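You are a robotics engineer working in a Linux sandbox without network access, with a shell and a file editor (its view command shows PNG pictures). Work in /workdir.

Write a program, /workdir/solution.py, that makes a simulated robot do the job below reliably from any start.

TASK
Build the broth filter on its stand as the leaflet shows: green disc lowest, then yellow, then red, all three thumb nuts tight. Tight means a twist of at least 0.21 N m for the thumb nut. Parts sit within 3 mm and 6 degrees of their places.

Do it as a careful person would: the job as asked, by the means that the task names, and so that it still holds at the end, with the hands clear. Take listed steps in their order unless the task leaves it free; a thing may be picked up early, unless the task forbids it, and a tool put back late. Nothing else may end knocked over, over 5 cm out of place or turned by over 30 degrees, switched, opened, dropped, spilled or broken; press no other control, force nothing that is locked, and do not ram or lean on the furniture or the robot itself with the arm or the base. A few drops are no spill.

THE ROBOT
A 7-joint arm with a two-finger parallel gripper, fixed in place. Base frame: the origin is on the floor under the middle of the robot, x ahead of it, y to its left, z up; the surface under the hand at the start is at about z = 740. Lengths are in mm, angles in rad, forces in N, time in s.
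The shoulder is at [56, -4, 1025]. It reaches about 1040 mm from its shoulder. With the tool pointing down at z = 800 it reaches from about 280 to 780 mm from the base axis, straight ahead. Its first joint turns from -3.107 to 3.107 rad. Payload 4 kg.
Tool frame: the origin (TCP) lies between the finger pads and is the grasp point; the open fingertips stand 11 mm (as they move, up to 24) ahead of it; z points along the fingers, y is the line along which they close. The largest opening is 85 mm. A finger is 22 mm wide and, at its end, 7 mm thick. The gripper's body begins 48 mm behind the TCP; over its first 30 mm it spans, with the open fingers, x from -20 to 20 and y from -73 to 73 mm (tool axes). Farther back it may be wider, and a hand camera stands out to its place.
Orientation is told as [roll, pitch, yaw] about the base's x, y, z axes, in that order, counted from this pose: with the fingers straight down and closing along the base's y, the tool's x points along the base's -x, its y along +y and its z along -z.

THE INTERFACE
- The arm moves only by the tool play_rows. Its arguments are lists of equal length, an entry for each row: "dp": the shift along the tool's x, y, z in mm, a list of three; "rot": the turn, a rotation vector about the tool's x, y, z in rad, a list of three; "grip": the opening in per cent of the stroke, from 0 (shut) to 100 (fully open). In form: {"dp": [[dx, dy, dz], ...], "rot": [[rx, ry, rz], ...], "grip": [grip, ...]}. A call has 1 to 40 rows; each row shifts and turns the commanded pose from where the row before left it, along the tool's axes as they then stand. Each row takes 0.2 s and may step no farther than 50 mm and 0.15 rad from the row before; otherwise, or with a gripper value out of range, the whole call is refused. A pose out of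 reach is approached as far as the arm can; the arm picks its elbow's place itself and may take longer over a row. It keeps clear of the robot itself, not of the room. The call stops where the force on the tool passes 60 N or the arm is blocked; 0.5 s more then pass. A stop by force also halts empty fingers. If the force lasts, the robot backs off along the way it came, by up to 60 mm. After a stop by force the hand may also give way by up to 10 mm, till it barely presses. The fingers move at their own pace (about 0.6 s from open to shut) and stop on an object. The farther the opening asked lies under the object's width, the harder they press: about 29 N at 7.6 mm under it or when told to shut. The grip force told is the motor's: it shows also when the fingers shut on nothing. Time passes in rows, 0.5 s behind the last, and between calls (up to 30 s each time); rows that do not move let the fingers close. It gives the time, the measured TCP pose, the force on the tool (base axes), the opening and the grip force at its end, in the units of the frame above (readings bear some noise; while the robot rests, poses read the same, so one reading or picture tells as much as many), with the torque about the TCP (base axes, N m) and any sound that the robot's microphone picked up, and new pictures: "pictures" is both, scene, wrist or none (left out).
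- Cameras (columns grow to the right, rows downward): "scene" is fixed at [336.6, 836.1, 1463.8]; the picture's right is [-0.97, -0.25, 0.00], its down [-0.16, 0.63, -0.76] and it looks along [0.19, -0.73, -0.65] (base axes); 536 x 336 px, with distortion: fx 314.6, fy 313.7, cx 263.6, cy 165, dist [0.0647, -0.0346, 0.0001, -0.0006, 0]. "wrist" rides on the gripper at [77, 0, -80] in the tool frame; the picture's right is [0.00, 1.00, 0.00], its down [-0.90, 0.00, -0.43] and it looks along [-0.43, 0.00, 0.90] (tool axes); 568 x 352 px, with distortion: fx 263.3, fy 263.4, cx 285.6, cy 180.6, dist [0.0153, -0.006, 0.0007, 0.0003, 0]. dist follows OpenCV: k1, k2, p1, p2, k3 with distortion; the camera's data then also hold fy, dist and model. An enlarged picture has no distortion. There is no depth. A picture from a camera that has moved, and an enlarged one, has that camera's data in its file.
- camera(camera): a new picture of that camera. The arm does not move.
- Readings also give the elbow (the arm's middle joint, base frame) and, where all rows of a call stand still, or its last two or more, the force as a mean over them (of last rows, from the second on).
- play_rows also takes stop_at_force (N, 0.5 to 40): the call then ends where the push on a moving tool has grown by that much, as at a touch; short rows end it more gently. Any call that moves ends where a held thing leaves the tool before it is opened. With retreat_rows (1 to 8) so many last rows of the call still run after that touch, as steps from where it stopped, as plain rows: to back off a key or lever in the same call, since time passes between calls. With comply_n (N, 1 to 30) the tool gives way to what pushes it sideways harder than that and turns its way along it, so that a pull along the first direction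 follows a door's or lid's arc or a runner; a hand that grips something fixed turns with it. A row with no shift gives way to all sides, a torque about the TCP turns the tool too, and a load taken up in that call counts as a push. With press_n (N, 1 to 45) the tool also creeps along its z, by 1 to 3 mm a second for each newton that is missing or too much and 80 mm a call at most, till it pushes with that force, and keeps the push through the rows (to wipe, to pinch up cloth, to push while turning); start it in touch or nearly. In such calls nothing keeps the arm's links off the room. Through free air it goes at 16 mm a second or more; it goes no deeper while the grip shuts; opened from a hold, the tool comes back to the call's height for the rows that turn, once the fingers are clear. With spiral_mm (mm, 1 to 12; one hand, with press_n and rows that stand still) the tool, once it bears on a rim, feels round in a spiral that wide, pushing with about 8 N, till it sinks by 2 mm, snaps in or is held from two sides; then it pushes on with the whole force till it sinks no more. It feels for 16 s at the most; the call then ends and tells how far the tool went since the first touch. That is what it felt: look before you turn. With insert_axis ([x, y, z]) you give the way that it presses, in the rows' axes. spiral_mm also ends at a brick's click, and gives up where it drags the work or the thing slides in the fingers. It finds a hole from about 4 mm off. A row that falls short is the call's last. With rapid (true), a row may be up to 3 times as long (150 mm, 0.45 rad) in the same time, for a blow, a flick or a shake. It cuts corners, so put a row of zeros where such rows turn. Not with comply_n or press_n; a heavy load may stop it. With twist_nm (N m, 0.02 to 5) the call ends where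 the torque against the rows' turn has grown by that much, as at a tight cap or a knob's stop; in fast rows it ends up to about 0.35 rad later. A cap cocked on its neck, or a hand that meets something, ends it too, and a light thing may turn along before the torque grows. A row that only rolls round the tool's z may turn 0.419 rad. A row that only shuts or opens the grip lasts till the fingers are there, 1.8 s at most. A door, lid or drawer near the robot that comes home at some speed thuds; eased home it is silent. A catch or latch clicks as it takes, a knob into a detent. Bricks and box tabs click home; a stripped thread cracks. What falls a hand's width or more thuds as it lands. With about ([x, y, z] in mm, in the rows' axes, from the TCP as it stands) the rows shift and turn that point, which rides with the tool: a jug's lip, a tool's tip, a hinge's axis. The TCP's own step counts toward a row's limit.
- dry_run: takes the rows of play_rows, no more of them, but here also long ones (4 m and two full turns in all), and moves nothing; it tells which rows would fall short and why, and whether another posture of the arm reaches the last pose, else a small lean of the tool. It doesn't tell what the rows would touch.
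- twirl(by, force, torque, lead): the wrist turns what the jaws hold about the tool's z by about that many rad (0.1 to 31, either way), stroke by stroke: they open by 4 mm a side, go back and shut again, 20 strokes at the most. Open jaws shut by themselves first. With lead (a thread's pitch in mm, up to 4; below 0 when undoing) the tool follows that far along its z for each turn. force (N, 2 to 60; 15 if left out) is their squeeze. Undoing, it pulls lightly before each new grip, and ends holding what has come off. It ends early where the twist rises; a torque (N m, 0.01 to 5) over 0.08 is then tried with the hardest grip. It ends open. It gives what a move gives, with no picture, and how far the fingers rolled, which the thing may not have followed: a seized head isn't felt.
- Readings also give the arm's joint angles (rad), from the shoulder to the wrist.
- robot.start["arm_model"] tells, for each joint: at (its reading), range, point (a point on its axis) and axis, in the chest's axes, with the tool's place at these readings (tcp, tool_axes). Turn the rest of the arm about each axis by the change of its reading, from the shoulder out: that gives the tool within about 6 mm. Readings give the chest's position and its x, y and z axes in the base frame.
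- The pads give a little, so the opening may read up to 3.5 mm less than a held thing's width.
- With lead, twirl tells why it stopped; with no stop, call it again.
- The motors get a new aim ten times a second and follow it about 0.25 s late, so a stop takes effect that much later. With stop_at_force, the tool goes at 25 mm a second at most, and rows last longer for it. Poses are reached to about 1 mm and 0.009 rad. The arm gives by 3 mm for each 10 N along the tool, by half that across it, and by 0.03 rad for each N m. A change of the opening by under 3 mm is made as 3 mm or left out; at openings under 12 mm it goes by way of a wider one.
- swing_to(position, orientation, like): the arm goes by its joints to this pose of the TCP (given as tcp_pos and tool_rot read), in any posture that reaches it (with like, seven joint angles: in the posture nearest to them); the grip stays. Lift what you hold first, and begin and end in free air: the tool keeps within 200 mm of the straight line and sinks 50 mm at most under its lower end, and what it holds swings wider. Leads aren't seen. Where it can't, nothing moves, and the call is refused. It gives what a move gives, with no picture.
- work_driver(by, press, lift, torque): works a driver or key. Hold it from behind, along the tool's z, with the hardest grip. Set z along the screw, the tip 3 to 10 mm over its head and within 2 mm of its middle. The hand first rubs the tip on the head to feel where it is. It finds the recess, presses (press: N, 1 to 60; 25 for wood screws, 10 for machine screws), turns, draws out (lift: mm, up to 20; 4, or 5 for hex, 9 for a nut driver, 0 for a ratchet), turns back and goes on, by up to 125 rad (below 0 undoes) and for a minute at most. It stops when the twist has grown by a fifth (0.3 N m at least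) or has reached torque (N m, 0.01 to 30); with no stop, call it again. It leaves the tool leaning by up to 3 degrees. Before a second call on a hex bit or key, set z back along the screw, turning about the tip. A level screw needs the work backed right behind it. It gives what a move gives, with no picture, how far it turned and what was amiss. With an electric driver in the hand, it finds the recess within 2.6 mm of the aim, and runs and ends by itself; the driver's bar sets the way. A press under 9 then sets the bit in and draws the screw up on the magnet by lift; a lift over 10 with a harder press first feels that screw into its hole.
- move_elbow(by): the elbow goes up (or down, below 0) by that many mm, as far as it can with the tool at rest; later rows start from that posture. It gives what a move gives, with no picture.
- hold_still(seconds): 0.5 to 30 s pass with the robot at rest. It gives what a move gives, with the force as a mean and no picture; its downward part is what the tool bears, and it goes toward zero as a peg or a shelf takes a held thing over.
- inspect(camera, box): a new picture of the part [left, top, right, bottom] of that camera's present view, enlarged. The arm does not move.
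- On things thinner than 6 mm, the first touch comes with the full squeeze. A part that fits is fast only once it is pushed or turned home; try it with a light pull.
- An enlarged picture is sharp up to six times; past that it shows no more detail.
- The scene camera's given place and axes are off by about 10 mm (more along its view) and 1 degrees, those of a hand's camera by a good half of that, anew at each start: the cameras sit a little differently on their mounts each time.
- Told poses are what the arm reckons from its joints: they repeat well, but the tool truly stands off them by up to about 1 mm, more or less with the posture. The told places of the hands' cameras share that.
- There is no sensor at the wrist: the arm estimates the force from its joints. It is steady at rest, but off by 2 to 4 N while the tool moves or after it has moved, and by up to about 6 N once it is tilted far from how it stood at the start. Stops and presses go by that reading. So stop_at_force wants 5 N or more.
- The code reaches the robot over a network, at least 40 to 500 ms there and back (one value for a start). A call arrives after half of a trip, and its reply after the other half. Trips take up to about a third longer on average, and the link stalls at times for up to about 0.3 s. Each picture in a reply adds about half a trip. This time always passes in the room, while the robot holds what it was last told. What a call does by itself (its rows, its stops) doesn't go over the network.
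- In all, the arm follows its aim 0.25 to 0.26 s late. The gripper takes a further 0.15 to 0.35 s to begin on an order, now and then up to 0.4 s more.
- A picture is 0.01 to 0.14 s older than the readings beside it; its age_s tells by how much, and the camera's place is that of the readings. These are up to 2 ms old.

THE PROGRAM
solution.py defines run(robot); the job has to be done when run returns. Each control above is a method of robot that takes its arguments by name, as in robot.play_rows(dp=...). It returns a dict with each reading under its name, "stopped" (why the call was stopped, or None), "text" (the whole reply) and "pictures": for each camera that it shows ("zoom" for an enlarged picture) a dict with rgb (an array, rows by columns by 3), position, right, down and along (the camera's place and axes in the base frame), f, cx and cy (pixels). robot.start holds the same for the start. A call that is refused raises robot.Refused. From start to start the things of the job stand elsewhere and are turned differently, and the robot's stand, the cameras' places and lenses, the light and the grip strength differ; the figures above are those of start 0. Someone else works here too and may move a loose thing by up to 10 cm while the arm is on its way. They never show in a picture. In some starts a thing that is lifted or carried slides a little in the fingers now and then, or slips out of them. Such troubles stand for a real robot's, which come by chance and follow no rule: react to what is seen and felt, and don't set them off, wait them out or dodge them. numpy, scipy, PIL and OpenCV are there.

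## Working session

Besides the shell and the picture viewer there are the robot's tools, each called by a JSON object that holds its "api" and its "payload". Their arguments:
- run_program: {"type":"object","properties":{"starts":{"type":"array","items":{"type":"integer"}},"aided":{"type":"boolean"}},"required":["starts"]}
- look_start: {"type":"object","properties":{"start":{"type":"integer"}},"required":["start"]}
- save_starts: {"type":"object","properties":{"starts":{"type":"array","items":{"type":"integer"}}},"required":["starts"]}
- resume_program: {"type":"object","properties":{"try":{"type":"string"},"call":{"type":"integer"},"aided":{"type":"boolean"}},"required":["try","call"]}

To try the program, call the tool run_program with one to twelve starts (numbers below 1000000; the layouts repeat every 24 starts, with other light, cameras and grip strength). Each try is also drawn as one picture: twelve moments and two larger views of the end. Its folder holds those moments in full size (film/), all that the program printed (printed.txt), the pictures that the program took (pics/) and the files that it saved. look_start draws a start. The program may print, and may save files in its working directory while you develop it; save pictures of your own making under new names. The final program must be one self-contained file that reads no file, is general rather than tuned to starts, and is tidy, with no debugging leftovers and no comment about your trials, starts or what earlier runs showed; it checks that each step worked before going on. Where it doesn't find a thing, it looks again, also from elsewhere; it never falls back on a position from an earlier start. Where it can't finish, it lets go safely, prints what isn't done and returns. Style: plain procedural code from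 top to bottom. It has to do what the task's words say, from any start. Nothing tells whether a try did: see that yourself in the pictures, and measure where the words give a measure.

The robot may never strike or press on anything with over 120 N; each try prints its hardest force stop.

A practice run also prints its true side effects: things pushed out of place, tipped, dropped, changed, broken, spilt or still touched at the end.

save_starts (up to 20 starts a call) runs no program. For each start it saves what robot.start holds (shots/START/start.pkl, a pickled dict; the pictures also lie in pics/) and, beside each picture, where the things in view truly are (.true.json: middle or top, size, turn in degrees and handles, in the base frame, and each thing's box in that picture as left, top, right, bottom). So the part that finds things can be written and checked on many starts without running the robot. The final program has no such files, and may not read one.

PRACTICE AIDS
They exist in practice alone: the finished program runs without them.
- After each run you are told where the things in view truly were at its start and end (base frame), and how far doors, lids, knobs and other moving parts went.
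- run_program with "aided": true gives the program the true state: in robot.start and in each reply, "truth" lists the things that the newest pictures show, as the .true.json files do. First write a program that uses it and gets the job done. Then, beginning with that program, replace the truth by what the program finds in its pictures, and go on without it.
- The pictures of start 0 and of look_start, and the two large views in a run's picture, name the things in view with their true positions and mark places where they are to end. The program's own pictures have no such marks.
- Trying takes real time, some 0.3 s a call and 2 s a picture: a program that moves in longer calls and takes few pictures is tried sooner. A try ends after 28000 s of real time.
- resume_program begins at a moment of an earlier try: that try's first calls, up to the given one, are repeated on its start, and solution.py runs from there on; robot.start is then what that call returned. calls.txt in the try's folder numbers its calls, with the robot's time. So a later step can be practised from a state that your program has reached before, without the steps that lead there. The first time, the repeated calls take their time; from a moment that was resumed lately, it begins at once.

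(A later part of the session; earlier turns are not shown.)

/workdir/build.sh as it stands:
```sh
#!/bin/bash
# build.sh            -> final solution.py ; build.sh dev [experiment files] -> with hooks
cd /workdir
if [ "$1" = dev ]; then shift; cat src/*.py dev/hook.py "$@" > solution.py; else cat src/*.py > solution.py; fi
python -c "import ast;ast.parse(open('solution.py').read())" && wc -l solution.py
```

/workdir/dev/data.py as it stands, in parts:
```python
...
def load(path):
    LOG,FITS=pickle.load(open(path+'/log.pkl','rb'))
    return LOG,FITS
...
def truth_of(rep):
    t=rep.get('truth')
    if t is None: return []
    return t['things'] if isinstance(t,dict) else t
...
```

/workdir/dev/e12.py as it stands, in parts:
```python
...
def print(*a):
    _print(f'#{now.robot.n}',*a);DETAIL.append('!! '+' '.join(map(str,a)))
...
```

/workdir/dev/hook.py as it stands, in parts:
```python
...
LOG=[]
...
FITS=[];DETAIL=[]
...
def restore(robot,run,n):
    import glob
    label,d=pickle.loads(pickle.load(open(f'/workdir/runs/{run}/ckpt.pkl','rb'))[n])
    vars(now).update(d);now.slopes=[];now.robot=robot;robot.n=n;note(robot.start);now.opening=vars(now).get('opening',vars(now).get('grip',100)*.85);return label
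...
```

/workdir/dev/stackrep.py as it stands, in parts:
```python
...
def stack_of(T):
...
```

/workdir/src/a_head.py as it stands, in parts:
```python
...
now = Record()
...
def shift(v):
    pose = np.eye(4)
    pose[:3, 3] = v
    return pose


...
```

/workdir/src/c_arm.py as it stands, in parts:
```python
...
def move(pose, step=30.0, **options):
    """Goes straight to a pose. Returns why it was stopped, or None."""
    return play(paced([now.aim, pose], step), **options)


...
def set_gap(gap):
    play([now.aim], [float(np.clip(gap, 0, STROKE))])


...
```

```bash
cd /workdir && cat src/f_look.py; cat dev/hook.py
```

```text
# ---------------------------------------------------------------- looking round

FAN_STEP = np.radians(20)
BIG = ("red", "green", "yellow", "hopper", "funnel", "block", "stand", "ring", "beaker")


def azimuth_of(point):
    return np.arctan2(point[1] - now.shoulder[1], point[0] - now.shoulder[0])


def widen_area(things):
    """Adds things to the area that is known to be free of walls."""
    now.spread = np.vstack([now.spread] + [apply(t.pose, SHAPES[t.kind].cloud)[::3, :2] for t in things])
    base = circle(220, 0, 12)[:, :2] + now.shoulder[:2]
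    now.area = ConvexHull(np.vstack([now.spread, base])).equations


def overview_pose(azimuth):
    out = apply(turn(Z * azimuth), X * 430)
    return shift(now.shoulder * [1, 1, 0] + out + Z * (TABLE + 400)) @ hand_axes(azimuth, 0.54)


def outlooks(target, distances, count, lowest=0.0):
    """Safe tool poses from which the camera sees a point, from ways as different as may be."""
    points, options = obstacles(), []
    for distance in distances:
        for swivel in np.radians([0, 45, -45, 85, -85, 120, -120]):
            for pitch in (0.44, 0.7, 0.15):
                axes = hand_axes(azimuth_of(target) + swivel, pitch)
                pose = shift(target - apply(axes @ CAMERA, [0, -0.1 * distance, distance])) @ axes
                q = posture(pose)
                if (q is not None and pose[2, 3] > lowest and overhang(pose, now.gap) < 30
                        and clearance(pose, now.gap, points, q, load_points()) > 35):
                    options.append(pose)
    chosen = options[:1]
    while chosen and len(chosen) < min(count, len(options)):
        chosen.append(max(options, key=lambda p: min(np.linalg.norm(turn_between(p, c)) for c in chosen)))
    return sorted(chosen, key=lambda p: posture(p)[6])


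def landmarks(view):
    """Rough places of the things in a photo that are the easiest to see."""
    middle, found = point_under(view, view.centre, TABLE), []
    fine, coarse = chart_of([view], middle, 600, 3.0), chart_of([view], middle, 600, 6.0)
    for kind in ("red", "green", "yellow", "hopper", "funnel", "ring", "block"):
        chart, least = coarse if kind == "block" else fine, 1.18 if kind in ("ring", "block") else 0.5
        for score, pose in candidates(chart, kind, 0, least)[:6]:
            pose = home_in([view], kind, pose, np.eye(4), [3, 3, 0, 0, 0, 0.03])[0]
            if 250 < np.linalg.norm(pose[:2, 3]) < 980 and certainty(view, kind, pose) > 0.33:
                found.append(loose(kind, pose, worth=score))
    return found


def sweep():
    """Photos from above, over as wide a fan as the things that they show, and wider while some are missing."""
    views, seen, visited, wanted = [], [], [], [round(azimuth_of(now.pose[:3, 3]) / FAN_STEP)]
    while wanted:
        visited.append(min(wanted, key=lambda k: abs(k * FAN_STEP - azimuth_of(now.pose[:3, 3]))))
        for _ in visits([overview_pose(visited[-1] * FAN_STEP)]):
            views.append(photo())
            seen += landmarks(views[-1])
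        marks = []
        for kind in sorted({mark.kind for mark in seen}):
            marks += [mark for mark in best_of(seen, 45) if mark.kind == kind][:NEEDED.get(kind, 1)]
        steps = [azimuth_of(mark.pose[:3, 3]) / FAN_STEP for mark in marks] or [1]
        right = min(steps) - 0.4 - all(mark.kind != "block" for mark in marks)
        wanted = [k for k in range(-5, 6) if right < k < max(steps) + 0.4 + (len(marks) < 8) and k not in visited]
    return views, marks


def align_camera(views, marks):
    """Corrects the camera's place on the hand so that all views agree on where some things are."""
    sightings, tops = [], [Z * (SHAPES[mark.kind].height - 9) for mark in marks]
    for (i, mark), view in product(enumerate(marks), views):
        if in_sight(view, apply(mark.pose, SHAPES[mark.kind].cloud)).mean() > 0.9:
            pose, quality = fit_standing([view], mark.kind, mark.pose, 14 if mark.kind == "rods" else 28)
            if quality > 0.35:
                sightings.append((i, view, project(view, apply(pose, tops[i]))))

    def errors(unknowns):
        now.mount = shift(unknowns[:3]) @ turn(unknowns[3:6] / 500)
        places = [apply(m.pose, top) + [*moved, 0] for m, top, moved in zip(marks, tops, unknowns[6:].reshape(-1, 2))]
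        return np.concatenate([(project(view, places[i]) - pixel) * now.lens.focal / view.focal
                               for i, view, pixel in sightings] + [unknowns[:6] / [12, 12, 24, 12, 12, 12], unknowns / 99])

    errors(least_squares(errors, np.zeros(6 + 2 * len(marks)), loss="soft_l1", f_scale=0.4).x)
    now.doubt = 1.5


def take_stock(views, kinds, middle, reach, floor=0.0):
    """Adds the things of some kinds that are still missing and that the views show round a place."""
    for kind in kinds:
        if missing(kind):
            chart = chart_of(views, middle, reach, 5.0 if kind in ("stand", "block") else 2.0)
            now.things += spot(chart, kind, now.things, missing(kind), floor)


def set_stand(pose):
    """Notes where the stand is, with all that sits on it."""
    now.stand.pose = pose
    for thing in now.things:
        if thing.seat is not None:
            thing.pose = pose @ thing.seat


def stand_views():
    return [look_at("stand", now.stand.pose, 8) for _ in visits(outlooks(apply(now.stand.pose, Z * 215), (270, 240, 320), 4))]


def study_stand(views):
    """Measures the stand in views from several sides, and with it the camera's place once more."""
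    if not views:
        raise Trouble("the stand cannot be looked at")
    pose, _ = fit_standing(views, "stand", now.stand.pose, 20)
    for _ in range(3):
        pose, quality = fit(views, "stand", pose, [2, 2, 0, 0.001, 0.001, 0.02], None, [1, 1, 1] + [0.003] * 3)
    if quality < 0.25:
        raise Trouble("the stand could not be measured")
    set_stand(pose)


def look_at(kind, pose, margin):
    return close_up(apply(pose, SHAPES[kind].cloud), margin)


def missing(kind):
    return NEEDED.get(kind, 1) - len(things_of(kind))


def proposals(view, kind):
    """Where a photo may show a missing part, likeliest first."""
    small = size_of(kind) < 30
    places = [point for score, point in strangers(view, kind) if score > (0.08 if small else 0.015)][:14 if small else 6]
    if kind in BIG:
        chart = chart_of([view], point_under(view, view.centre, TABLE), 400, 2.0)
        places = [middle_of(kind, thing.pose) for thing in spot(chart, kind, now.things, 2)] + places
    return places


def sleeves_in(view):
    """The sleeves that a photo may show besides the known ones, standing or lying."""
    chart = chart_of([view], point_under(view, view.centre, TABLE), 400, 2.0)
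    standing = [thing for floor in (BLOCK_TOP, 0.0) for thing in spot(chart, "sleeve", now.things, 2, floor)]
    finds = best_of(standing, 14) + [loose("sleeve", pose) for pose in lying_sleeves(view)[:3]]
    return [thing for thing in finds if not is_known("sleeve", thing.pose, now.things + now.mirages)]


def parts_in(view, kinds, places):
    """The missing parts of some kinds that a photo shows, lying anyhow, each checked in an enlarged picture."""
    table, finds = np.median(np.log(view.rgb[::4, ::4].reshape(-1, 3) + 6.0), axis=0), []
    for point in list(places) + proposals(view, kinds[0]):
        wanted = [kind for kind in kinds if missing(kind) > sum(thing.kind == kind for thing in finds)]
        if wanted and not any(np.linalg.norm(middle_of(t.kind, t.pose) - point) < 1.5 * size_of(t.kind) for t in finds):
            reach = 6 + 0.6 * size_of(wanted[0])
            zoom = close_up(point[None], reach + size_of(wanted[0]) + 6)
            matches = [(kind, *match(zoom, kind, point, reach)) for kind in wanted]
            matches = [m for m in matches if m[2] > 0.43 and has_its_colour(view, m[0], m[1], table)
                       and not is_known(m[0], m[1], now.things + now.mirages + finds)]
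            if matches:
                finds.append(loose(*max(matches, key=lambda m: m[2])[:2]))
    return finds


def confirm(thing):
    """Looks at a find from a second side. Tells whether it shows there as well."""
    if thing.kind == "sleeve" and tilt_of(thing.pose) > 1:
        return any(is_known("sleeve", pose, [thing], 22) and abs(pose[:3, 2] @ thing.pose[:3, 2]) > 0.95
                   for pose in lying_sleeves(photo()))
    kind, view = thing.kind, look_at(thing.kind, thing.pose, 14)
    tilting = 0 if abs(thing.pose[2, 2]) > 0.9999 else 0.06
    pose = best_shift(view, kind, thing.pose, 8)
    pose = home_in([view], kind, pose, np.eye(4), [1, 1, 0, tilting, tilting, 0.02 + tilting])[0]
    thing.pose = between(thing.pose, pose, [0.5])[0]
    return certainty(view, kind, pose) > (0.33 if kind == "sleeve" else 0.43)


def search(kinds, places):
    """Adds the missing things of some kinds that are seen from here and then again from another side."""
    finds = sleeves_in(photo()) if kinds == ("sleeve",) else parts_in(photo(), kinds, places)
    if not finds:
        return
    middle = np.mean([thing.pose[:3, 3] for thing in finds], axis=0)
    others = sorted(outlooks(middle, (400, 460, 340), 4, TABLE + 200), key=lambda other: 20 * np.linalg.norm(
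        turn_between(now.pose, other)) - min(apart(other @ CAMERA, now.pose @ CAMERA), 220))
    for _ in visits(others[:2]):
        for thing in finds:
            if missing(thing.kind) and not is_known(thing.kind, thing.pose, now.things) and confirm(thing):
                now.things.append(thing)
                widen_area([thing])
        if all(not missing(t.kind) or is_known(t.kind, t.pose, now.things) for t in finds):
            return


def study(thing):
    """Measures a thing that lies anyhow in close views from several sides. Tells whether it is there."""
    kind, middle = thing.kind, middle_of(thing.kind, thing.pose)
    views = [close_up(middle[None], size_of(kind) + 20) for _ in visits(outlooks(middle, (230, 280, 340), 3))]
    if not views:
        return True
    guesses = [thing.pose] + [match(view, kind, middle, 12)[0] for view in views]
    for spreads in ([4, 4, 4, 0.1, 0.1, 0.1], [1.5, 1.5, 1.5, 0.05, 0.05, 0.05]):
        fits = sorted((home_in(views, kind, guess, np.eye(4), spreads) for guess in guesses), key=lambda one: -one[1])
        guesses = [pose for pose, _ in fits[:2]] + [flipped(kind, fits[0][0])] * (kind not in SYMMETRIC)
    pose, score = fit(views, kind, guesses[0], [1, 1, 1, 0.03, 0.03, 0.03])[0], fits[0][1]
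    level = [home_in(views, kind, levelled(kind, guess), np.eye(4), [3, 3, 0, 0, 0, 0.08], floor)
             for guess in guesses + [thing.pose] for floor in floors_at(middle)]
    pose, score = max([(pose, score - 0.04)] + level, key=lambda one: one[1])
    thing.pose = flipped(kind, pose) if kind in SYMMETRIC and pose[2, 2] < -0.01 else pose
    return score > 0.3


def is_known(kind, pose, things, within=14):
    middle = middle_of(kind, pose)
    return any(np.linalg.norm(middle - middle_of(t.kind, t.pose)) < within for t in things if t.kind in NEEDED)


def hunt(kinds, far):
    """Looks for missing parts round where one was last seen, and if far is set over all the table."""
    kind = kinds[0]
    near = now.last_seen.get(kind, (things_of("block") + [now.stand])[0].pose[:3, 3])
    grid = np.stack(np.meshgrid(np.arange(-700, 900, 200.0), np.arange(-800, 900, 200.0), [TABLE]), -1).reshape(-1, 3)
    grid = grid[cKDTree(now.spread).query(grid[:, :2])[0] < 120]
    targets = [near] + sorted(grid, key=lambda point: np.linalg.norm(point - near)) * far
    tops = [middle_of(t.kind, t.pose)[2] + SHAPES[t.kind].height / 2 for t in now.things
            if t.seat is not None and apart(t.pose, now.stand.pose) < 20]
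    places = [now.stand.pose[:3, 3] * [1, 1, 0] + Z * (max(tops) - 3)] if tops and kind in BIG else []
    before = len(now.things)
    for number, target in enumerate(targets):
        on_stand = places if number == 0 and apart(shift(near), now.stand.pose) < 130 else []
        for _ in visits(outlooks(target, (400, 460, 340), 1 if number else 3, TABLE + 200)):
            search(kinds, on_stand)
            if not any(missing(kind) for kind in kinds):
                break
        if len(now.things) > before:
            return True
    return False


def find_stand():
    """Measures the stand anew, and looks for it round its place if it has been moved."""
    try:
        return study_stand(stand_views())
    except Trouble:
        views = [photo() for _ in visits(outlooks(now.stand.pose[:3, 3], (520, 480), 3, TABLE + 340))]
    for view in views:
        view.covers = []
    for found in spot(chart_of(views, now.stand.pose[:3, 3], 300, 5.0), "stand", [], 1):
        set_stand(found.pose)
    study_stand(stand_views())


def survey():
    """Finds the things on the table and calibrates the hand's camera on them."""
    move(shift(Z * max(0, TABLE + 400 - now.pose[2, 3])) @ now.pose)
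    now.things, now.mount, now.doubt = [], np.eye(4), 10.0
    swing(overview_pose(round(azimuth_of(now.pose[:3, 3]) / FAN_STEP) * FAN_STEP))
    views, marks = sweep()
    if len(marks) < 4:
        raise Trouble("the parts were not found")
    widen_area(marks)
    middle = np.mean([mark.pose[:3, 3] for mark in marks], axis=0)
    views += [photo() for _ in visits(outlooks(middle, (480, 440), 3, TABLE + 320))]
    align_camera(views, [mark for mark in marks if mark.kind in SYMMETRIC])
    take_stock(views, BIG, middle, 660)
    widen_area(now.things)
    if not things_of("stand"):
        raise Trouble("the stand was not found")
    now.stand = things_of("stand")[0]
    near = stand_views()
    align_camera(views + near, [t for t in now.things if t.kind in SYMMETRIC] + [loose("rods", now.stand.pose)])
    study_stand(near)
    for block in things_of("block"):
        near = [photo() for _ in visits(outlooks(block.pose[:3, 3], (400, 460), 3, TABLE + 200))]
        take_stock(near or views, ["sleeve"], block.pose[:3, 3], 130, BLOCK_TOP)
    for kinds in [(kind,) for kind in BIG + ("sleeve",) if kind in GRIPS] + [("washer", "nut")]:
        while any(missing(kind) for kind in kinds) and hunt(kinds, True):
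            pass

# ================= DEV HOOKS
import pickle, time, traceback
LOG=[]
class Spy:
    def __init__(s,r): s.r=r; s.start=r.start; s.Refused=r.Refused; s.n=0; s.truth={}; s.t=0; s.last=None; s.rec('start',{},r.start)
    def rec(s,name,kw,rep):
        pics={}
        for c,p in (rep.get('pictures') or {}).items():
            p=dict(p);p['jpg']=cv2.imencode('.jpg',np.asarray(p.pop('rgb')),[1,97,cv2.IMWRITE_JPEG_SAMPLING_FACTOR,cv2.IMWRITE_JPEG_SAMPLING_FACTOR_444])[1];pics[c]=p
        LOG.append((s.n,name,kw,{k:v for k,v in rep.items() if k!='pictures'},pics))
        s.t=rep.get('time_s',s.t)
        t=rep.get('truth')
        if t is not None: s.last=t['things'] if isinstance(t,dict) else t
    def __getattr__(s,name):
        def f(**kw):
            try: rep=getattr(s.r,name)(**kw)
            except s.Refused as e:
                DETAIL.append('   REFUSED '+name+str(e)[:300]);raise
            s.n+=1;s.rec(name,kw,rep)
            if name not in('inspect','camera') and (VERBOSE or rep.get('stopped')):
                ex={k:v for k,v in kw.items() if k not in('dp','rot','grip','position','orientation','like')}
                extra=[l for l in rep['text'].split('\n') if l.split(':')[0] not in('time_s','tcp_pos','tool_rot','contact_force','wrist_torque','finger_gap','grasp_force','joint angles','elbow','chest position','chest axes','joints allow a turn about the tool\'s z of')]
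                DETAIL.append(f"   #{s.n} t{rep.get('time_s')} {name} n{len(kw.get('dp',[]))} {ex or ''} p{rep.get('tcp_pos')} F{rep.get('contact_force')} g{rep.get('finger_gap')} q3={rep['joint angles'][2]} "+' | '.join(extra))
            return rep
        return f
VERBOSE=True
def truth(name,near=None):
    L=[t for t in now.robot.last or [] if name in t['name']]
    if near is not None: L=sorted(L,key=lambda t:np.linalg.norm(np.array(t['centre'])-near))[:1]
    return [(t['centre'],t['yaw'],t['tilt']) for t in L]
def overlay(view,kind,pose,name):
    im=cv2.resize(view.rgb[...,::-1],None,fx=2,fy=2,interpolation=cv2.INTER_CUBIC)
    im=(255*(im/255.)**0.7).astype('u1')
    P,_=edges_of(kind,pose,view)
    if len(P):
        for u in project(view,apply(pose,P)): cv2.circle(im,tuple(np.round(u*2+.5).astype(int).tolist()),1,(0,0,255) if kind!='red' else (0,255,0),-1)
    cv2.imwrite(name,im,[1,88])
FITS=[];DETAIL=[]
_fit=fit
def fit(views,kind,pose,freedom,frame=None,mount_freedom=None):
    out,q=_fit(views,kind,pose,freedom,frame,mount_freedom)
    n=now.robot.n
    FITS.append((n,kind,pose,out,q,now.mount.copy()))
    if FITPRINT: DETAIL.append(f"   fit#{n} {kind} q{q:.2f} e{edge_scores(views[0],kind,out,out[None],0.35)[0]:.2f} at {out[:3,3].round(1).tolist()} moved {(out[:3,3]-pose[:3,3]).round(1).tolist()} turn {np.degrees(turn_between(pose,out)).round(1).tolist()}")
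    return out,q
FITPRINT=True
_run=globals().get('run')
def run(robot):
    t0=time.process_time()
    try: (globals().get('experiment') or _run)(Spy(robot))
    except Exception as e: print(repr(e),[f'{f.name}:{f.lineno}' for f in traceback.extract_tb(e.__traceback__)])
    print('cpu',round(time.process_time()-t0),'calls',len(LOG))
    open('detail.txt','w').write('\n'.join(DETAIL))
    pickle.dump((LOG,FITS),open('log.pkl','wb'))
CKPT={}
def checkpoint(label):
    CKPT[now.robot.n]=pickle.dumps((label,{k:v for k,v in vars(now).items() if k not in('robot','slopes')}))
    DETAIL.append(f'== {label} call {now.robot.n} t {now.robot.t}');open('detail.txt','w').write('\n'.join(DETAIL))
    pickle.dump(CKPT,open('ckpt.pkl','wb'))
def restore(robot,run,n):
    import glob
    label,d=pickle.loads(pickle.load(open(f'/workdir/runs/{run}/ckpt.pkl','rb'))[n])
    vars(now).update(d);now.slopes=[];now.robot=robot;robot.n=n;note(robot.start);now.opening=vars(now).get('opening',vars(now).get('grip',100)*.85);return label
def tr(name,near):
    L=[t for t in now.robot.last or [] if name in t['name']]
    L=sorted(L,key=lambda t:np.linalg.norm(np.array(t['centre'])-near))[:1]
    return [(t['centre'],t['foot_top_z'],t['tilt']) for t in L]
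NAME=dict(green='fine',yellow='medium',red='coarse')
```

```bash
cd /workdir && cat dev/stackrep.py dev/seg.py; python dev/stackrep.py '039_start19' | head -40; python dev/seg.py 039_start19 254 276
```

```text
# true stack offsets from the stand's axis at each checkpoint (or at given calls)
exec(open('/workdir/dev/data.py').read())
def stack_of(T):
    S=[t for t in T if t['name']=='filter stand']
    if not S: return None
    ax=true_pose(S[0])[1];out=[]
    for t in T:
        k=KIND.get(t['name'])
        if k in('funnel','ring','green','yellow','red','hopper','beaker') and t['centre'][2]>790:
            p=true_pose(t)[1][:3,3]
            if np.linalg.norm(p[:2]-ax[:2,3])<20: out.append((t['centre'][2],k,(p[:2]-ax[:2,3]).round().astype(int).tolist(),t['tilt'],t['foot_top_z']))
    return ax,sorted(out)
for path in sorted(glob.glob('/workdir/runs/'+sys.argv[1])):
    LOG,FITS=load(path);C=pickle.load(open(path+'/ckpt.pkl','rb'));ns=[int(a) for a in sys.argv[2:]]
    if not ns: ns=[max([n for n in C if pickle.loads(C[n])[0]==12] or [max(C)])]
    for n in ns:
        best=None
        for m,name,kw,rep,pics in LOG:
            if m<=n and pics and stack_of(truth_of(rep)): best=(m,stack_of(truth_of(rep)))
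        m,(ax,st)=best
        print(path.split('runs/')[1],m,' '.join(f'{k[:3]}{d[0]:+d}{d[1]:+d}/{tl}'+(f'@{ft[0]:.0f}' if len(sys.argv)>2 else '') for z,k,d,tl,ft in st))
# python dev/seg.py RUN a b : calls a..b with only the last fit of each kind per picture
import sys,re
run,a,b=sys.argv[1],int(sys.argv[2]),int(sys.argv[3]);n=0;out=[]
for l in open(f'/workdir/runs/{run}/detail.txt'):
    m=re.match(r'\s+(?:fit)?#(\d+)',l)
    if m: n=int(m.group(1))
    if a<=n<=b:
        l=re.sub(r"'insert_axis': \[.*?\]","",l.strip()).replace('play_rows ','').replace("stop_at_force","saf")
        l=re.sub(r'stopped in row (\d+): (.{28}).*',r'STOP r\1 \2',l);l=re.sub(r' mean force.*| stops so far.*| turn \[-?0.0, -?0.0, -?0.0\]','',l)
        if l.startswith('fit') and out and out[-1].split()[:2]==l.split()[:2]:
            if len(sys.argv)>4 or float(l.split()[3][1:])+float(l.split()[2][1:])/2<float(out[-1].split()[3][1:])+float(out[-1].split()[2][1:])/2-0.01: continue
            out.pop()
        out.append(l[:190])
print('\n'.join(out))
039_start19 1833 bea+1+1/0 fun-1+0/0 rin-2+0/0 gre-3-1/0 rin-3-1/0 yel-4-2/0 rin-5-2/0
fit#254 yellow q0.50 e0.73 at [486.9, 359.5, 907.2] moved [0.2, 0.1, 0.2] turn [0.1, -0.1, -0.0]
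== 9 call 254 t 499.8
#255 t507.6 n12  p[391.6, 476.9, 821.6] F[2.5, 0.8, 1.0] g21.8 q3=0.148
fit#256 ring q0.62 e0.68 at [358.7, 496.3, 740.0] moved [0.3, 0.3, 0.0]
#257 t509.1 n3  p[391.6, 477.3, 789.9] F[-0.9, -0.6, 1.5] g21.8 q3=0.14
fit#258 ring q0.63 e0.70 at [358.9, 496.4, 740.0] moved [0.1, 0.1, 0.0]
#259 t511.1 n4 {'saf': 9} p[391.7, 477.3, 775.3] F[-0.6, -0.7, 1.0] g21.8 q3=0.136
#260 t512.4 n1  p[391.7, 477.5, 775.5] F[0.2, -0.6, 1.4] g6.5 q3=0.134
#261 t513.8 n4  p[391.5, 477.1, 810.5] F[0.8, -0.1, -0.5] g6.5 q3=0.164
fit#262 ring q0.66 e0.75 at [357.4, 497.3, 774.8] moved [-0.2, -0.0, -0.5] turn [0.3, 0.6, 0.0]
#263 t520.0 n17  p[492.4, 321.1, 993.0] F[0.0, -0.2, 1.7] g6.1 q3=0.351
fit#264 ring q0.74 e0.78 at [485.9, 359.8, 957.2] moved [0.0, -0.0, 0.1] turn [-0.0, -0.1, 0.0]
fit#264 yellow q0.53 e0.67 at [486.7, 359.3, 907.0] moved [0.0, -0.0, 0.0]
#265 t521.6 n1  p[492.3, 320.9, 980.3] F[2.1, -1.4, 1.5] g6.1 q3=0.38
#266 t522.5 n1  p[493.2, 321.2, 972.2] F[2.0, -1.9, 3.0] g6.1 q3=0.379
#267 t524.3 n6 {'saf': 8} p[493.2, 320.9, 960.9] F[-0.3, -0.4, 4.3] g6.1 q3=0.374
#268 t525.5 n1  p[494.2, 320.9, 960.5] F[-0.8, 0.2, 1.6] g20.1 q3=0.375
#269 t526.8 n3  p[494.1, 320.6, 992.4] F[0.7, 0.1, 0.1] g20.1 q3=0.377
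fit#270 ring q0.22 e0.29 at [484.6, 359.3, 925.3] moved [-0.1, -0.0, -0.0] turn [-0.0, 0.2, -0.0]
#271 t530.5 n13  p[484.3, 373.4, 1100.2] F[1.6, -0.6, 0.3] g20.1 q3=0.705
fit#272 ring q0.22 e0.35 at [487.7, 361.4, 925.2] moved [0.0, 0.1, -0.1] turn [0.1, -0.0, 0.0]
#273 t533.5 swing_to n0  p[484.3, 373.5, 1100.0] F[0.6, -0.2, 0.0] g20.1 q3=0.016
#274 t537.8 n18  p[439.5, 320.3, 1088.6] F[0.0, 0.0, 1.1] g20.1 q3=-0.435
fit#275 ring q0.22 e0.36 at [488.3, 360.7, 925.3] moved [0.1, -0.2, -0.0] turn [0.0, -0.1, -0.0]
#276 t539.4 n3  p[453.1, 328.6, 1092.6] F[-0.6, -0.3, -0.3] g20.1 q3=-0.466
```

```bash
cd /workdir && cat > dev/stackall.py <<'EOF'
# true stack offsets + stand place at every picture where they change
exec(open('/workdir/dev/stackrep.py').read().split('for path in')[0])
path='/workdir/runs/'+sys.argv[1];LOG,FITS=load(path);last=None;hi=int(sys.argv[2]) if len(sys.argv)>2 else 9999
for m,name,kw,rep,pics in LOG:
    if pics and m<=hi:
        s=stack_of(truth_of(rep))
        if s:
            ax,st=s
            line=f'{ax[:2,3].round(0).tolist()} '+' '.join(f'{k[:3]}{d[0]:+d}{d[1]:+d}/{tl}@{ft[0]:.0f}' for z,k,d,tl,ft in st if k!='beaker')
            if line!=last: print(m,line)
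            last=line
EOF
python dev/stackall.py 039_start19 300; echo; python dev/stackall.py 039_start10 460
```

```text
0 [487.0, 356.0] 
181 [487.0, 356.0] fun-2+1/0@1032
188 [487.0, 356.0] fun+0+1/0@849
198 [487.0, 356.0] fun+0+1/0@849 rin+0+0/0@901
204 [487.0, 356.0] fun+0+1/0@849 rin+0+1/0@867
214 [487.0, 356.0] fun+0+1/0@849 rin+0+1/0@867 gre+0+1/0@911
220 [487.0, 356.0] fun+0+1/0@849 rin+0+1/0@867 gre+0+1/0@878
230 [487.0, 356.0] fun+0+1/0@849 rin+0+1/0@867 gre+0+1/0@878 rin+0+0/0@929
236 [487.0, 356.0] fun+0+2/0@849 rin-1+2/0@868 gre+0+3/0@878 rin+0+3/0@897
246 [487.0, 356.0] fun+0+2/0@849 rin-1+2/0@868 gre+0+3/0@878 rin+0+3/0@897 yel+1+0/1@938
248 [487.0, 356.0] fun+0+2/0@849 rin-1+2/0@868 gre+0+3/0@878 rin+0+3/0@897 yel+1+3/1@940
254 [487.0, 356.0] fun+0+2/0@849 rin-1+2/0@867 gre+0+3/0@878 rin+0+3/0@896 yel+0+3/0@907
264 [487.0, 356.0] fun+0+2/0@849 rin-1+2/0@867 gre+0+3/0@878 rin+0+3/0@896 yel+0+3/0@907 rin-1+3/0@957
270 [487.0, 356.0] fun-1+1/0@849 rin-2+0/0@867 gre-3+0/0@878 rin-3-1/0@896 yel-3-2/0@907 rin-3-3/0@925

0 [432.0, 331.0] 
274 [432.0, 331.0] fun+0-1/0@1032
281 [432.0, 331.0] fun+0+0/0@849
291 [432.0, 331.0] fun+0+0/0@849 rin+0-2/0@900
297 [432.0, 331.0] fun+0+0/0@849 rin+0+0/0@867
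307 [432.0, 331.0] fun+0+0/0@849 rin+0+0/0@867 gre+0-2/0@911
313 [432.0, 331.0] fun+0+0/0@849 rin+0+0/0@867 gre+0+0/0@878
325 [432.0, 331.0] fun+0+0/0@849 rin+0+0/0@867 gre+0+0/0@878 rin+1-2/0@928
332 [432.0, 331.0] fun+0+0/0@849 rin+0+0/0@867 gre+0+0/0@878 rin+0+0/0@896
346 [432.0, 331.0] fun+0+0/0@849 gre+0+0/0@878 rin+0+0/0@896
359 [432.0, 331.0] fun+0+0/0@849 rin+0+0/0@867 gre+0+0/0@878 rin+0+0/0@896 yel-3-1/0@940
365 [432.0, 331.0] fun+0+0/0@849 rin+0+0/0@867 gre+0+0/0@878 rin+0+0/0@896 yel-1+0/0@907
369 [432.0, 331.0] fun+0+0/0@849 gre+0+0/0@878 rin+0+0/0@896 yel-1+0/0@907
377 [432.0, 331.0] fun+0+0/0@849 rin+0+0/0@867 gre+0+0/0@878 rin+0+0/0@896 yel-1+0/0@907 rin+0+0/0@957
383 [432.0, 331.0] fun+0+0/0@849 rin+0+0/0@867 gre+0+0/0@878 rin+0+0/0@896 yel-1+0/0@907 rin+0-1/0@925
385 [432.0, 331.0] fun+0+0/0@849 gre+0+0/0@878 rin+0+0/0@896 yel-1+0/0@907 rin+0-1/0@925
393 [432.0, 331.0] fun+0+0/0@849 rin+0+0/0@867 gre+0+0/0@878 rin+0+0/0@896 yel-1+0/0@907 rin+0-1/0@925 red-2-1/1@969
399 [432.0, 331.0] fun+0+0/0@849 rin+0+0/0@867 gre+0+0/0@878 rin+0+0/0@896 yel+0-1/0@907 rin+0-1/0@925 red+0-1/0@936
401 [432.0, 331.0] fun+0+0/0@849 gre+0+0/0@878 rin+0+0/0@896 yel+0-1/0@907 rin+0-1/0@925 red+0-1/0@936
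424 [432.0, 331.0] fun+0+0/0@849 rin+0+0/0@867 gre+0+0/0@878 rin+0+0/0@896 yel+0-1/0@907 rin+0-1/0@925 red+0-1/0@936 rin+0-2/0@986
430 [432.0, 331.0] fun+0+0/0@849 rin+0+0/0@867 gre+0+0/0@878 rin-1+1/0@896 yel-2+1/0@907 rin-1+1/0@925 red-2+2/0@936 rin-3+2/0@954
435 [432.0, 331.0] fun+0+0/0@849 gre+0+0/0@878 rin-1+1/0@896 yel-2+1/0@907 rin-1+1/0@925 red-2+2/0@936 rin-3+2/0@954
441 [432.0, 331.0] fun+0+0/0@849 rin+0+0/0@867 gre+0+0/0@878 rin-1+1/0@896 yel-2+1/0@907 rin-1+1/0@925 red-2+2/0@936 rin-3+2/0@954
444 [432.0, 331.0] fun+0+0/0@849 gre+0+0/0@878 rin-1+1/0@896 yel-2+1/0@907 rin-1+1/0@925 red-2+2/0@936 rin-3+2/0@954
451 [432.0, 331.0] fun+0+0/0@849 rin+0+0/0@867 gre+0+0/0@878 rin-1+1/0@896 yel-2+1/0@907 rin-1+1/0@925 red-2+2/0@936 rin-3+2/0@954
454 [432.0, 331.0] fun+0+0/0@849 gre+0+0/0@878 rin-1+1/0@896 yel-2+1/0@907 rin-1+1/0@925 red-2+2/0@936 rin-3+2/0@954
459 [432.0, 331.0] fun+0+0/0@849 rin+0+0/0@867 gre+0+0/0@878 rin-1+1/0@896 yel-2+1/0@907 rin-1+1/0@925 red-2+2/0@936 rin-3+2/0@954
```

```bash
cd /workdir && python dev/seg.py 039_start19 229 236; echo; python dev/seg.py 039_start10 423 430; echo; python dev/seg.py 039_start10 376 383
```

```text
#229 t465.5 n21  p[492.4, 318.3, 964.4] F[0.3, -1.0, 0.7] g6.1 q3=0.401
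fit#230 ring q0.73 e0.70 at [486.4, 357.0, 928.3] moved [0.0, -0.0, 0.1]
fit#230 green q0.52 e0.64 at [487.3, 357.2, 878.0] moved [-0.1, 0.2, 0.0]
#231 t467.2 n1  p[493.3, 319.2, 951.4] F[-0.2, -1.6, 0.7] g6.1 q3=0.396
#232 t468.0 n1  p[493.4, 319.3, 943.5] F[0.5, -0.9, 1.8] g6.1 q3=0.393
#233 t469.9 n6 {'saf': 8} p[493.5, 318.8, 932.1] F[1.9, -2.2, 5.8] g6.1 q3=0.393
#234 t471.1 n1  p[493.1, 318.9, 930.2] F[1.2, -1.7, 2.0] g20.1 q3=0.393
#235 t472.4 n3  p[493.3, 318.5, 961.8] F[1.1, -1.8, -0.3] g20.1 q3=0.396
fit#236 ring q0.74 e0.72 at [486.5, 359.9, 896.2] moved [-0.4, 0.7, -0.1] turn [-0.2, 0.1, 0.0]
== 8 call 236 t 472.4

#423 t695.5 n17  p[457.6, 301.8, 1022.1] F[0.3, -0.4, -1.4] g6.3 q3=0.134
fit#424 ring q0.72 e0.72 at [430.7, 331.2, 986.6] moved [0.1, -0.0, 0.1] turn [-0.1, -0.0, 0.0]
fit#424 red q0.56 e0.64 at [431.2, 332.1, 936.0] moved [-0.4, -0.0, 0.0]
#425 t697.2 n1  p[458.6, 302.5, 1008.4] F[0.7, 0.4, -1.2] g6.0 q3=0.131
#426 t698.0 n1  p[457.3, 302.6, 1000.8] F[-0.2, -0.1, -1.4] g6.0 q3=0.129
#427 t699.8 n6 {'saf': 8} p[458.6, 302.8, 990.1] F[-0.8, -0.8, 0.9] g6.3 q3=0.127
#428 t701.0 n1  p[459.0, 302.5, 989.5] F[-0.3, -1.2, 1.9] g20.1 q3=0.129
#429 t702.2 n3  p[458.2, 303.0, 1020.2] F[-0.8, 0.6, -1.1] g20.1 q3=0.159
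fit#430 ring q0.67 e0.76 at [428.8, 334.8, 954.7] moved [-0.4, 0.7, 0.4] turn [-0.2, 0.2, 0.0]

#376 t612.9 n17  p[405.3, 359.7, 993.0] F[0.6, 0.1, -1.4] g6.0 q3=-0.01
fit#377 ring q0.62 e0.71 at [430.9, 332.5, 957.8] moved [-0.1, 0.2, 0.3] turn [-0.1, 0.4, 0.0]
fit#377 yellow q0.49 e0.67 at [430.9, 331.0, 907.0] moved [0.2, -0.4, 0.0]
#378 t614.5 n1  p[406.1, 358.7, 980.1] F[-0.9, 0.7, -1.7] g6.0 q3=-0.012
#379 t615.3 n1  p[405.5, 358.3, 971.7] F[-1.1, 0.6, 0.2] g6.0 q3=-0.01
#380 t617.1 n6 {'saf': 8} p[406.1, 358.5, 961.3] F[-0.7, 0.1, 4.5] g6.0 q3=-0.012
#381 t618.7 n1  p[406.1, 358.4, 961.3] F[-0.1, 0.3, 0.8] g20.1 q3=-0.012
#382 t620.7 n3  p[405.7, 358.3, 990.2] F[0.4, 2.0, -0.5] g20.1 q3=-0.014
fit#383 ring q0.63 e0.74 at [431.0, 331.2, 925.8] moved [0.1, 0.3, 0.5] turn [-0.0, -0.3, 0.0]
== 10 call 383 t 620.7
```

```bash
cd /workdir && cat > dev/e13.py <<'EOF'
exec(open('/workdir/dev/data.py').read().split('def load')[0]) if False else None
def experiment(robot):
    restore(robot,'039_start19',254)
    def show(label):
        r=robot.camera(camera='wrist')
        T=[t for t in robot.last if abs(t['centre'][0]-487)<12 and abs(t['centre'][1]-356)<12 and t['centre'][2]>860]
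        print(label,r['tcp_pos'],r['contact_force'],r['finger_gap'],[(t['name'][:4],t['centre'],t['tilt']) for t in sorted(T,key=lambda t:-t['centre'][2])[:2]])
    now.opening=0
    show('start')
    for g in (12,15,19.5):
        set_gap(g);show(g)
    for k in range(4):
        move(shift(Z*3)@now.aim);show('up')
EOF
./build.sh dev dev/e13.py
```

```text
2210 solution.py
```

{"api": "resume_program", "payload": {"try": "039_start19", "call": 267, "aided": true}}

```text
start 19: the program ran to its end; ended at 525 s after 1 calls; force stops 0; side effects: bf seal1 is still touched; picture: runs/040_start19/film.png
truly, at the start (base frame, mm): filter stand middle [498.0, 346.0, 874.0], turned -131.0 degrees; steel beaker middle [383.0, 716.0, 781.0], turned 116.0 degrees; funnel plate middle [552.0, 131.0, 753.0], turned -45.0 degrees; seal ring middle [356.0, 223.0, 749.0], turned 77.0 degrees; fine filter disc middle [290.0, 614.0, 753.0], turned -130.0 degrees; seal ring middle [360.0, 495.0, 749.0], turned 156.0 degrees; medium filter disc middle [190.0, 461.0, 753.0], turned -26.0 degrees; seal ring middle [116.0, 572.0, 749.0], turned -61.0 degrees; coarse filter disc middle [259.0, 363.0, 753.0], turned 169.0 degrees; seal ring middle [496.0, 637.0, 749.0], turned -131.0 degrees; filter hopper middle [671.0, 252.0, 769.0], turned -37.0 degrees; long sleeve middle [704.0, -21.0, 794.0], turned -45.0 degrees; thick washer middle [750.0, 92.0, 756.0], turned -66.0 degrees; long sleeve middle [743.0, 18.0, 794.0], turned -45.0 degrees; thick washer middle [827.0, 171.0, 744.0], turned 83.0 degrees; long sleeve middle [782.0, 57.0, 794.0], turned -45.0 degrees
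truly, at the end (base frame, mm): filter stand middle [498.0, 346.0, 874.0], turned -131.0 degrees; steel beaker middle [488.0, 357.0, 799.0], turned -136.0 degrees; funnel plate middle [501.0, 345.0, 862.0], turned -131.0 degrees; seal ring middle [486.0, 358.0, 876.0], turned 66.0 degrees; seal ring middle [487.0, 359.0, 935.0], turned 104.0 degrees; medium filter disc middle [487.0, 359.0, 920.0], turned -78.0 degrees; seal ring middle [487.0, 359.0, 905.0], turned -132.0 degrees; coarse filter disc middle [259.0, 363.0, 753.0], turned 169.0 degrees; seal ring middle [496.0, 637.0, 749.0], turned -131.0 degrees; filter hopper middle [671.0, 252.0, 769.0], turned -37.0 degrees; long sleeve middle [544.0, 307.0, 806.0], turned 29.0 degrees; thick washer middle [750.0, 92.0, 756.0], turned -66.0 degrees; long sleeve middle [502.0, 431.0, 806.0], turned -110.0 degrees; thick washer middle [827.0, 171.0, 744.0], turned 83.0 degrees; long sleeve middle [415.0, 332.0, 806.0], turned 162.0 degrees; thick washer middle [693.0, -91.0, 744.0], turned 158.0 degrees
KeyError('tcp_pos') ['run:2179', 'experiment:2206', 'show:2204']
cpu 0 calls 2
```

```bash
cd /workdir && sed -i "s/r\['tcp_pos'\],r\['contact_force'\],r\['finger_gap'\]/now.pose[:3,3].tolist(),now.force.tolist(),now.gap/" dev/e13.py && ./build.sh dev dev/e13.py
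```

```text
2210 solution.py
```

{"api": "resume_program", "payload": {"try": "039_start19", "call": 267, "aided": true}}

```text
start 19: the program ran to its end; ended at 534 s after 15 calls; force stops 0; side effects: none; picture: runs/041_start19/film.png
truly, at the start (base frame, mm): filter stand middle [498.0, 346.0, 874.0], turned -131.0 degrees; steel beaker middle [383.0, 716.0, 781.0], turned 116.0 degrees; funnel plate middle [552.0, 131.0, 753.0], turned -45.0 degrees; seal ring middle [356.0, 223.0, 749.0], turned 77.0 degrees; fine filter disc middle [290.0, 614.0, 753.0], turned -130.0 degrees; seal ring middle [360.0, 495.0, 749.0], turned 156.0 degrees; medium filter disc middle [190.0, 461.0, 753.0], turned -26.0 degrees; seal ring middle [116.0, 572.0, 749.0], turned -61.0 degrees; coarse filter disc middle [259.0, 363.0, 753.0], turned 169.0 degrees; seal ring middle [496.0, 637.0, 749.0], turned -131.0 degrees; filter hopper middle [671.0, 252.0, 769.0], turned -37.0 degrees; long sleeve middle [704.0, -21.0, 794.0], turned -45.0 degrees; thick washer middle [750.0, 92.0, 756.0], turned -66.0 degrees; long sleeve middle [743.0, 18.0, 794.0], turned -45.0 degrees; thick washer middle [827.0, 171.0, 744.0], turned 83.0 degrees; long sleeve middle [782.0, 57.0, 794.0], turned -45.0 degrees
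truly, at the end (base frame, mm): filter stand middle [498.0, 346.0, 874.0], turned -131.0 degrees; steel beaker middle [488.0, 357.0, 799.0], turned -136.0 degrees; funnel plate middle [501.0, 345.0, 862.0], turned -131.0 degrees; seal ring middle [486.0, 358.0, 876.0], turned 66.0 degrees; seal ring middle [487.0, 361.0, 934.0], turned 104.0 degrees; medium filter disc middle [487.0, 360.0, 920.0], turned -78.0 degrees; seal ring middle [486.0, 360.0, 905.0], turned -132.0 degrees; coarse filter disc middle [259.0, 363.0, 753.0], turned 169.0 degrees; seal ring middle [496.0, 637.0, 749.0], turned -131.0 degrees; filter hopper middle [671.0, 252.0, 769.0], turned -37.0 degrees; long sleeve middle [544.0, 307.0, 806.0], turned 29.0 degrees; thick washer middle [750.0, 92.0, 756.0], turned -66.0 degrees; long sleeve middle [502.0, 431.0, 806.0], turned -110.0 degrees; thick washer middle [827.0, 171.0, 744.0], turned 83.0 degrees; long sleeve middle [415.0, 332.0, 806.0], turned 162.0 degrees; thick washer middle [693.0, -91.0, 744.0], turned 158.0 degrees
start [493.2, 321.0, 961.1] [-0.3, -0.4, 4.3] 6.1 [('seal', [487.0, 359.0, 935.0], 0), ('medi', [487.0, 359.0, 920.0], 0)]
12 [493.2, 321.3, 960.0] [-0.4, -1.0, 5.2] 11.9 [('seal', [488.0, 360.0, 934.0], 0), ('medi', [487.0, 360.0, 920.0], 0)]
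15 [493.2, 321.1, 959.6] [0.1, -1.3, 4.6] 15.0 [('seal', [487.0, 361.0, 934.0], 0), ('medi', [487.0, 360.0, 920.0], 0)]
19.5 [493.1, 321.2, 959.8] [-0.2, -1.0, 2.3] 20.1 [('seal', [487.0, 361.0, 934.0], 0), ('medi', [487.0, 360.0, 920.0], 0)]
up [493.2, 321.2, 962.1] [1.0, -0.8, 1.5] 20.1 [('seal', [487.0, 361.0, 934.0], 0), ('medi', [487.0, 360.0, 920.0], 0)]
up [493.0, 321.3, 965.8] [1.0, -0.2, -0.5] 20.1 [('seal', [487.0, 361.0, 934.0], 0), ('medi', [487.0, 360.0, 920.0], 0)]
up [492.9, 321.0, 968.7] [0.8, -0.8, -0.8] 20.1 [('seal', [487.0, 361.0, 934.0], 0), ('medi', [487.0, 360.0, 920.0], 0)]
up [493.2, 321.1, 971.6] [-0.2, -0.8, -1.1] 20.1 [('seal', [487.0, 361.0, 934.0], 0), ('medi', [487.0, 360.0, 920.0], 0)]
cpu 0 calls 16
```

```bash
cd /workdir
cat runs/039_start13/printed.txt; grep -n "^==\|^!!" runs/039_start13/detail.txt | tail -14; python - <<'EOF'
exec(open('/workdir/dev/data.py').read())
LOG,FITS=load('/workdir/runs/039_start13');last=None
for m,name,kw,rep,pics in LOG:
    if pics:
        W=sorted((t['centre'],t['tilt']) for t in truth_of(rep) if t['name']=='thick washer')
        if W and m>330 and W!=last: print(m,W);last=W
EOF
```

```text
#286 DROP hopper at [529.0, 291.0, 939.0]
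#287 hopper: the hopper is not in the fingers; trying again.
#426 DROP washer at [460.0, 126.0, 1009.0]
#427 washer: the washer is not in the fingers; trying again.
#593 DONE
#595 cpu 193 calls 596
621:!! DROP hopper at [529.0, 291.0, 939.0]
623:!! hopper: the hopper is not in the fingers; trying again.
640:== 12 call 303 t 730.2
718:== 13 call 383 t 946.8
757:== 14 call 400 t 979.6
808:== 15 call 418 t 1016.2
827:!! DROP washer at [460.0, 126.0, 1009.0]
829:!! washer: the washer is not in the fingers; trying again.
841:== 16 call 438 t 1070.6
905:== 17 call 474 t 1213.2
984:== 18 call 514 t 1368.4
1051:== 19 call 553 t 1531.3
1100:!! DONE
1103:!! cpu 193 calls 596
331 [([365.0, 80.0, 744.0], 0), ([572.0, -28.0, 744.0], 180)]
351 [([349.0, 149.0, 744.0], 0), ([365.0, 80.0, 744.0], 0), ([572.0, -28.0, 744.0], 180)]
352 [([349.0, 149.0, 744.0], 0), ([365.0, 80.0, 744.0], 0)]
376 [([365.0, 80.0, 744.0], 0), ([572.0, -28.0, 744.0], 180)]
385 [([349.0, 149.0, 744.0], 0), ([365.0, 80.0, 744.0], 0)]
391 [([349.0, 149.0, 744.0], 0), ([365.0, 81.0, 779.0], 0)]
393 [([349.0, 149.0, 744.0], 0), ([423.0, 374.0, 1037.0], 0)]
400 [([349.0, 149.0, 744.0], 0), ([424.0, 373.0, 990.0], 0)]
408 [([349.0, 150.0, 779.0], 0), ([424.0, 373.0, 990.0], 0)]
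410 [([424.0, 373.0, 990.0], 0), ([572.0, -28.0, 744.0], 180)]
411 [([296.0, 342.0, 1037.0], 0), ([424.0, 373.0, 990.0], 0), ([572.0, -28.0, 744.0], 180)]
418 [([297.0, 340.0, 990.0], 0), ([425.0, 373.0, 990.0], 0)]
420 [([297.0, 340.0, 990.0], 0), ([425.0, 373.0, 990.0], 0), ([572.0, -28.0, 744.0], 180)]
426 [([297.0, 340.0, 990.0], 0), ([425.0, 373.0, 990.0], 0), ([571.0, -27.0, 779.0], 180)]
430 [([297.0, 340.0, 990.0], 0), ([425.0, 373.0, 990.0], 0)]
436 [([297.0, 340.0, 990.0], 0), ([425.0, 373.0, 990.0], 0), ([463.0, 68.0, 744.0], 0)]
438 [([297.0, 340.0, 990.0], 0), ([425.0, 373.0, 990.0], 0)]
449 [([297.0, 340.0, 990.0], 0), ([425.0, 373.0, 990.0], 0), ([463.0, 68.0, 744.0], 0)]
455 [([297.0, 340.0, 990.0], 0), ([425.0, 374.0, 990.0], 0)]
457 [([297.0, 340.0, 990.0], 0), ([425.0, 374.0, 990.0], 0), ([463.0, 68.0, 744.0], 0)]
468 [([298.0, 341.0, 991.0], 0), ([425.0, 374.0, 991.0], 0)]
470 [([298.0, 341.0, 991.0], 0), ([425.0, 374.0, 991.0], 0), ([463.0, 68.0, 744.0], 0)]
476 [([298.0, 341.0, 991.0], 0), ([425.0, 374.0, 991.0], 0)]
507 [([296.0, 340.0, 991.0], 0), ([423.0, 375.0, 991.0], 0)]
527 [([296.0, 340.0, 991.0], 0), ([423.0, 375.0, 991.0], 0), ([463.0, 68.0, 744.0], 0)]
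533 [([423.0, 374.0, 991.0], 0), ([463.0, 68.0, 744.0], 0)]
535 [([296.0, 340.0, 991.0], 0), ([423.0, 374.0, 991.0], 0), ([463.0, 68.0, 744.0], 0)]
546 [([424.0, 371.0, 991.0], 0), ([463.0, 68.0, 744.0], 0)]
548 [([296.0, 340.0, 991.0], 0), ([424.0, 371.0, 991.0], 0), ([463.0, 68.0, 744.0], 0)]
557 [([296.0, 340.0, 991.0], 0), ([425.0, 367.0, 991.0], 0)]
559 [([296.0, 340.0, 991.0], 0), ([425.0, 367.0, 991.0], 0), ([463.0, 68.0, 744.0], 0)]
565 [([297.0, 340.0, 991.0], 0), ([425.0, 368.0, 990.0], 0)]
567 [([297.0, 340.0, 991.0], 0), ([425.0, 368.0, 990.0], 0), ([463.0, 68.0, 744.0], 0)]
575 [([297.0, 340.0, 991.0], 1), ([426.0, 368.0, 990.0], 1)]
585 [([426.0, 368.0, 990.0], 1), ([463.0, 68.0, 744.0], 0)]
587 [([297.0, 340.0, 991.0], 1), ([426.0, 368.0, 990.0], 1), ([463.0, 68.0, 744.0], 0)]
```

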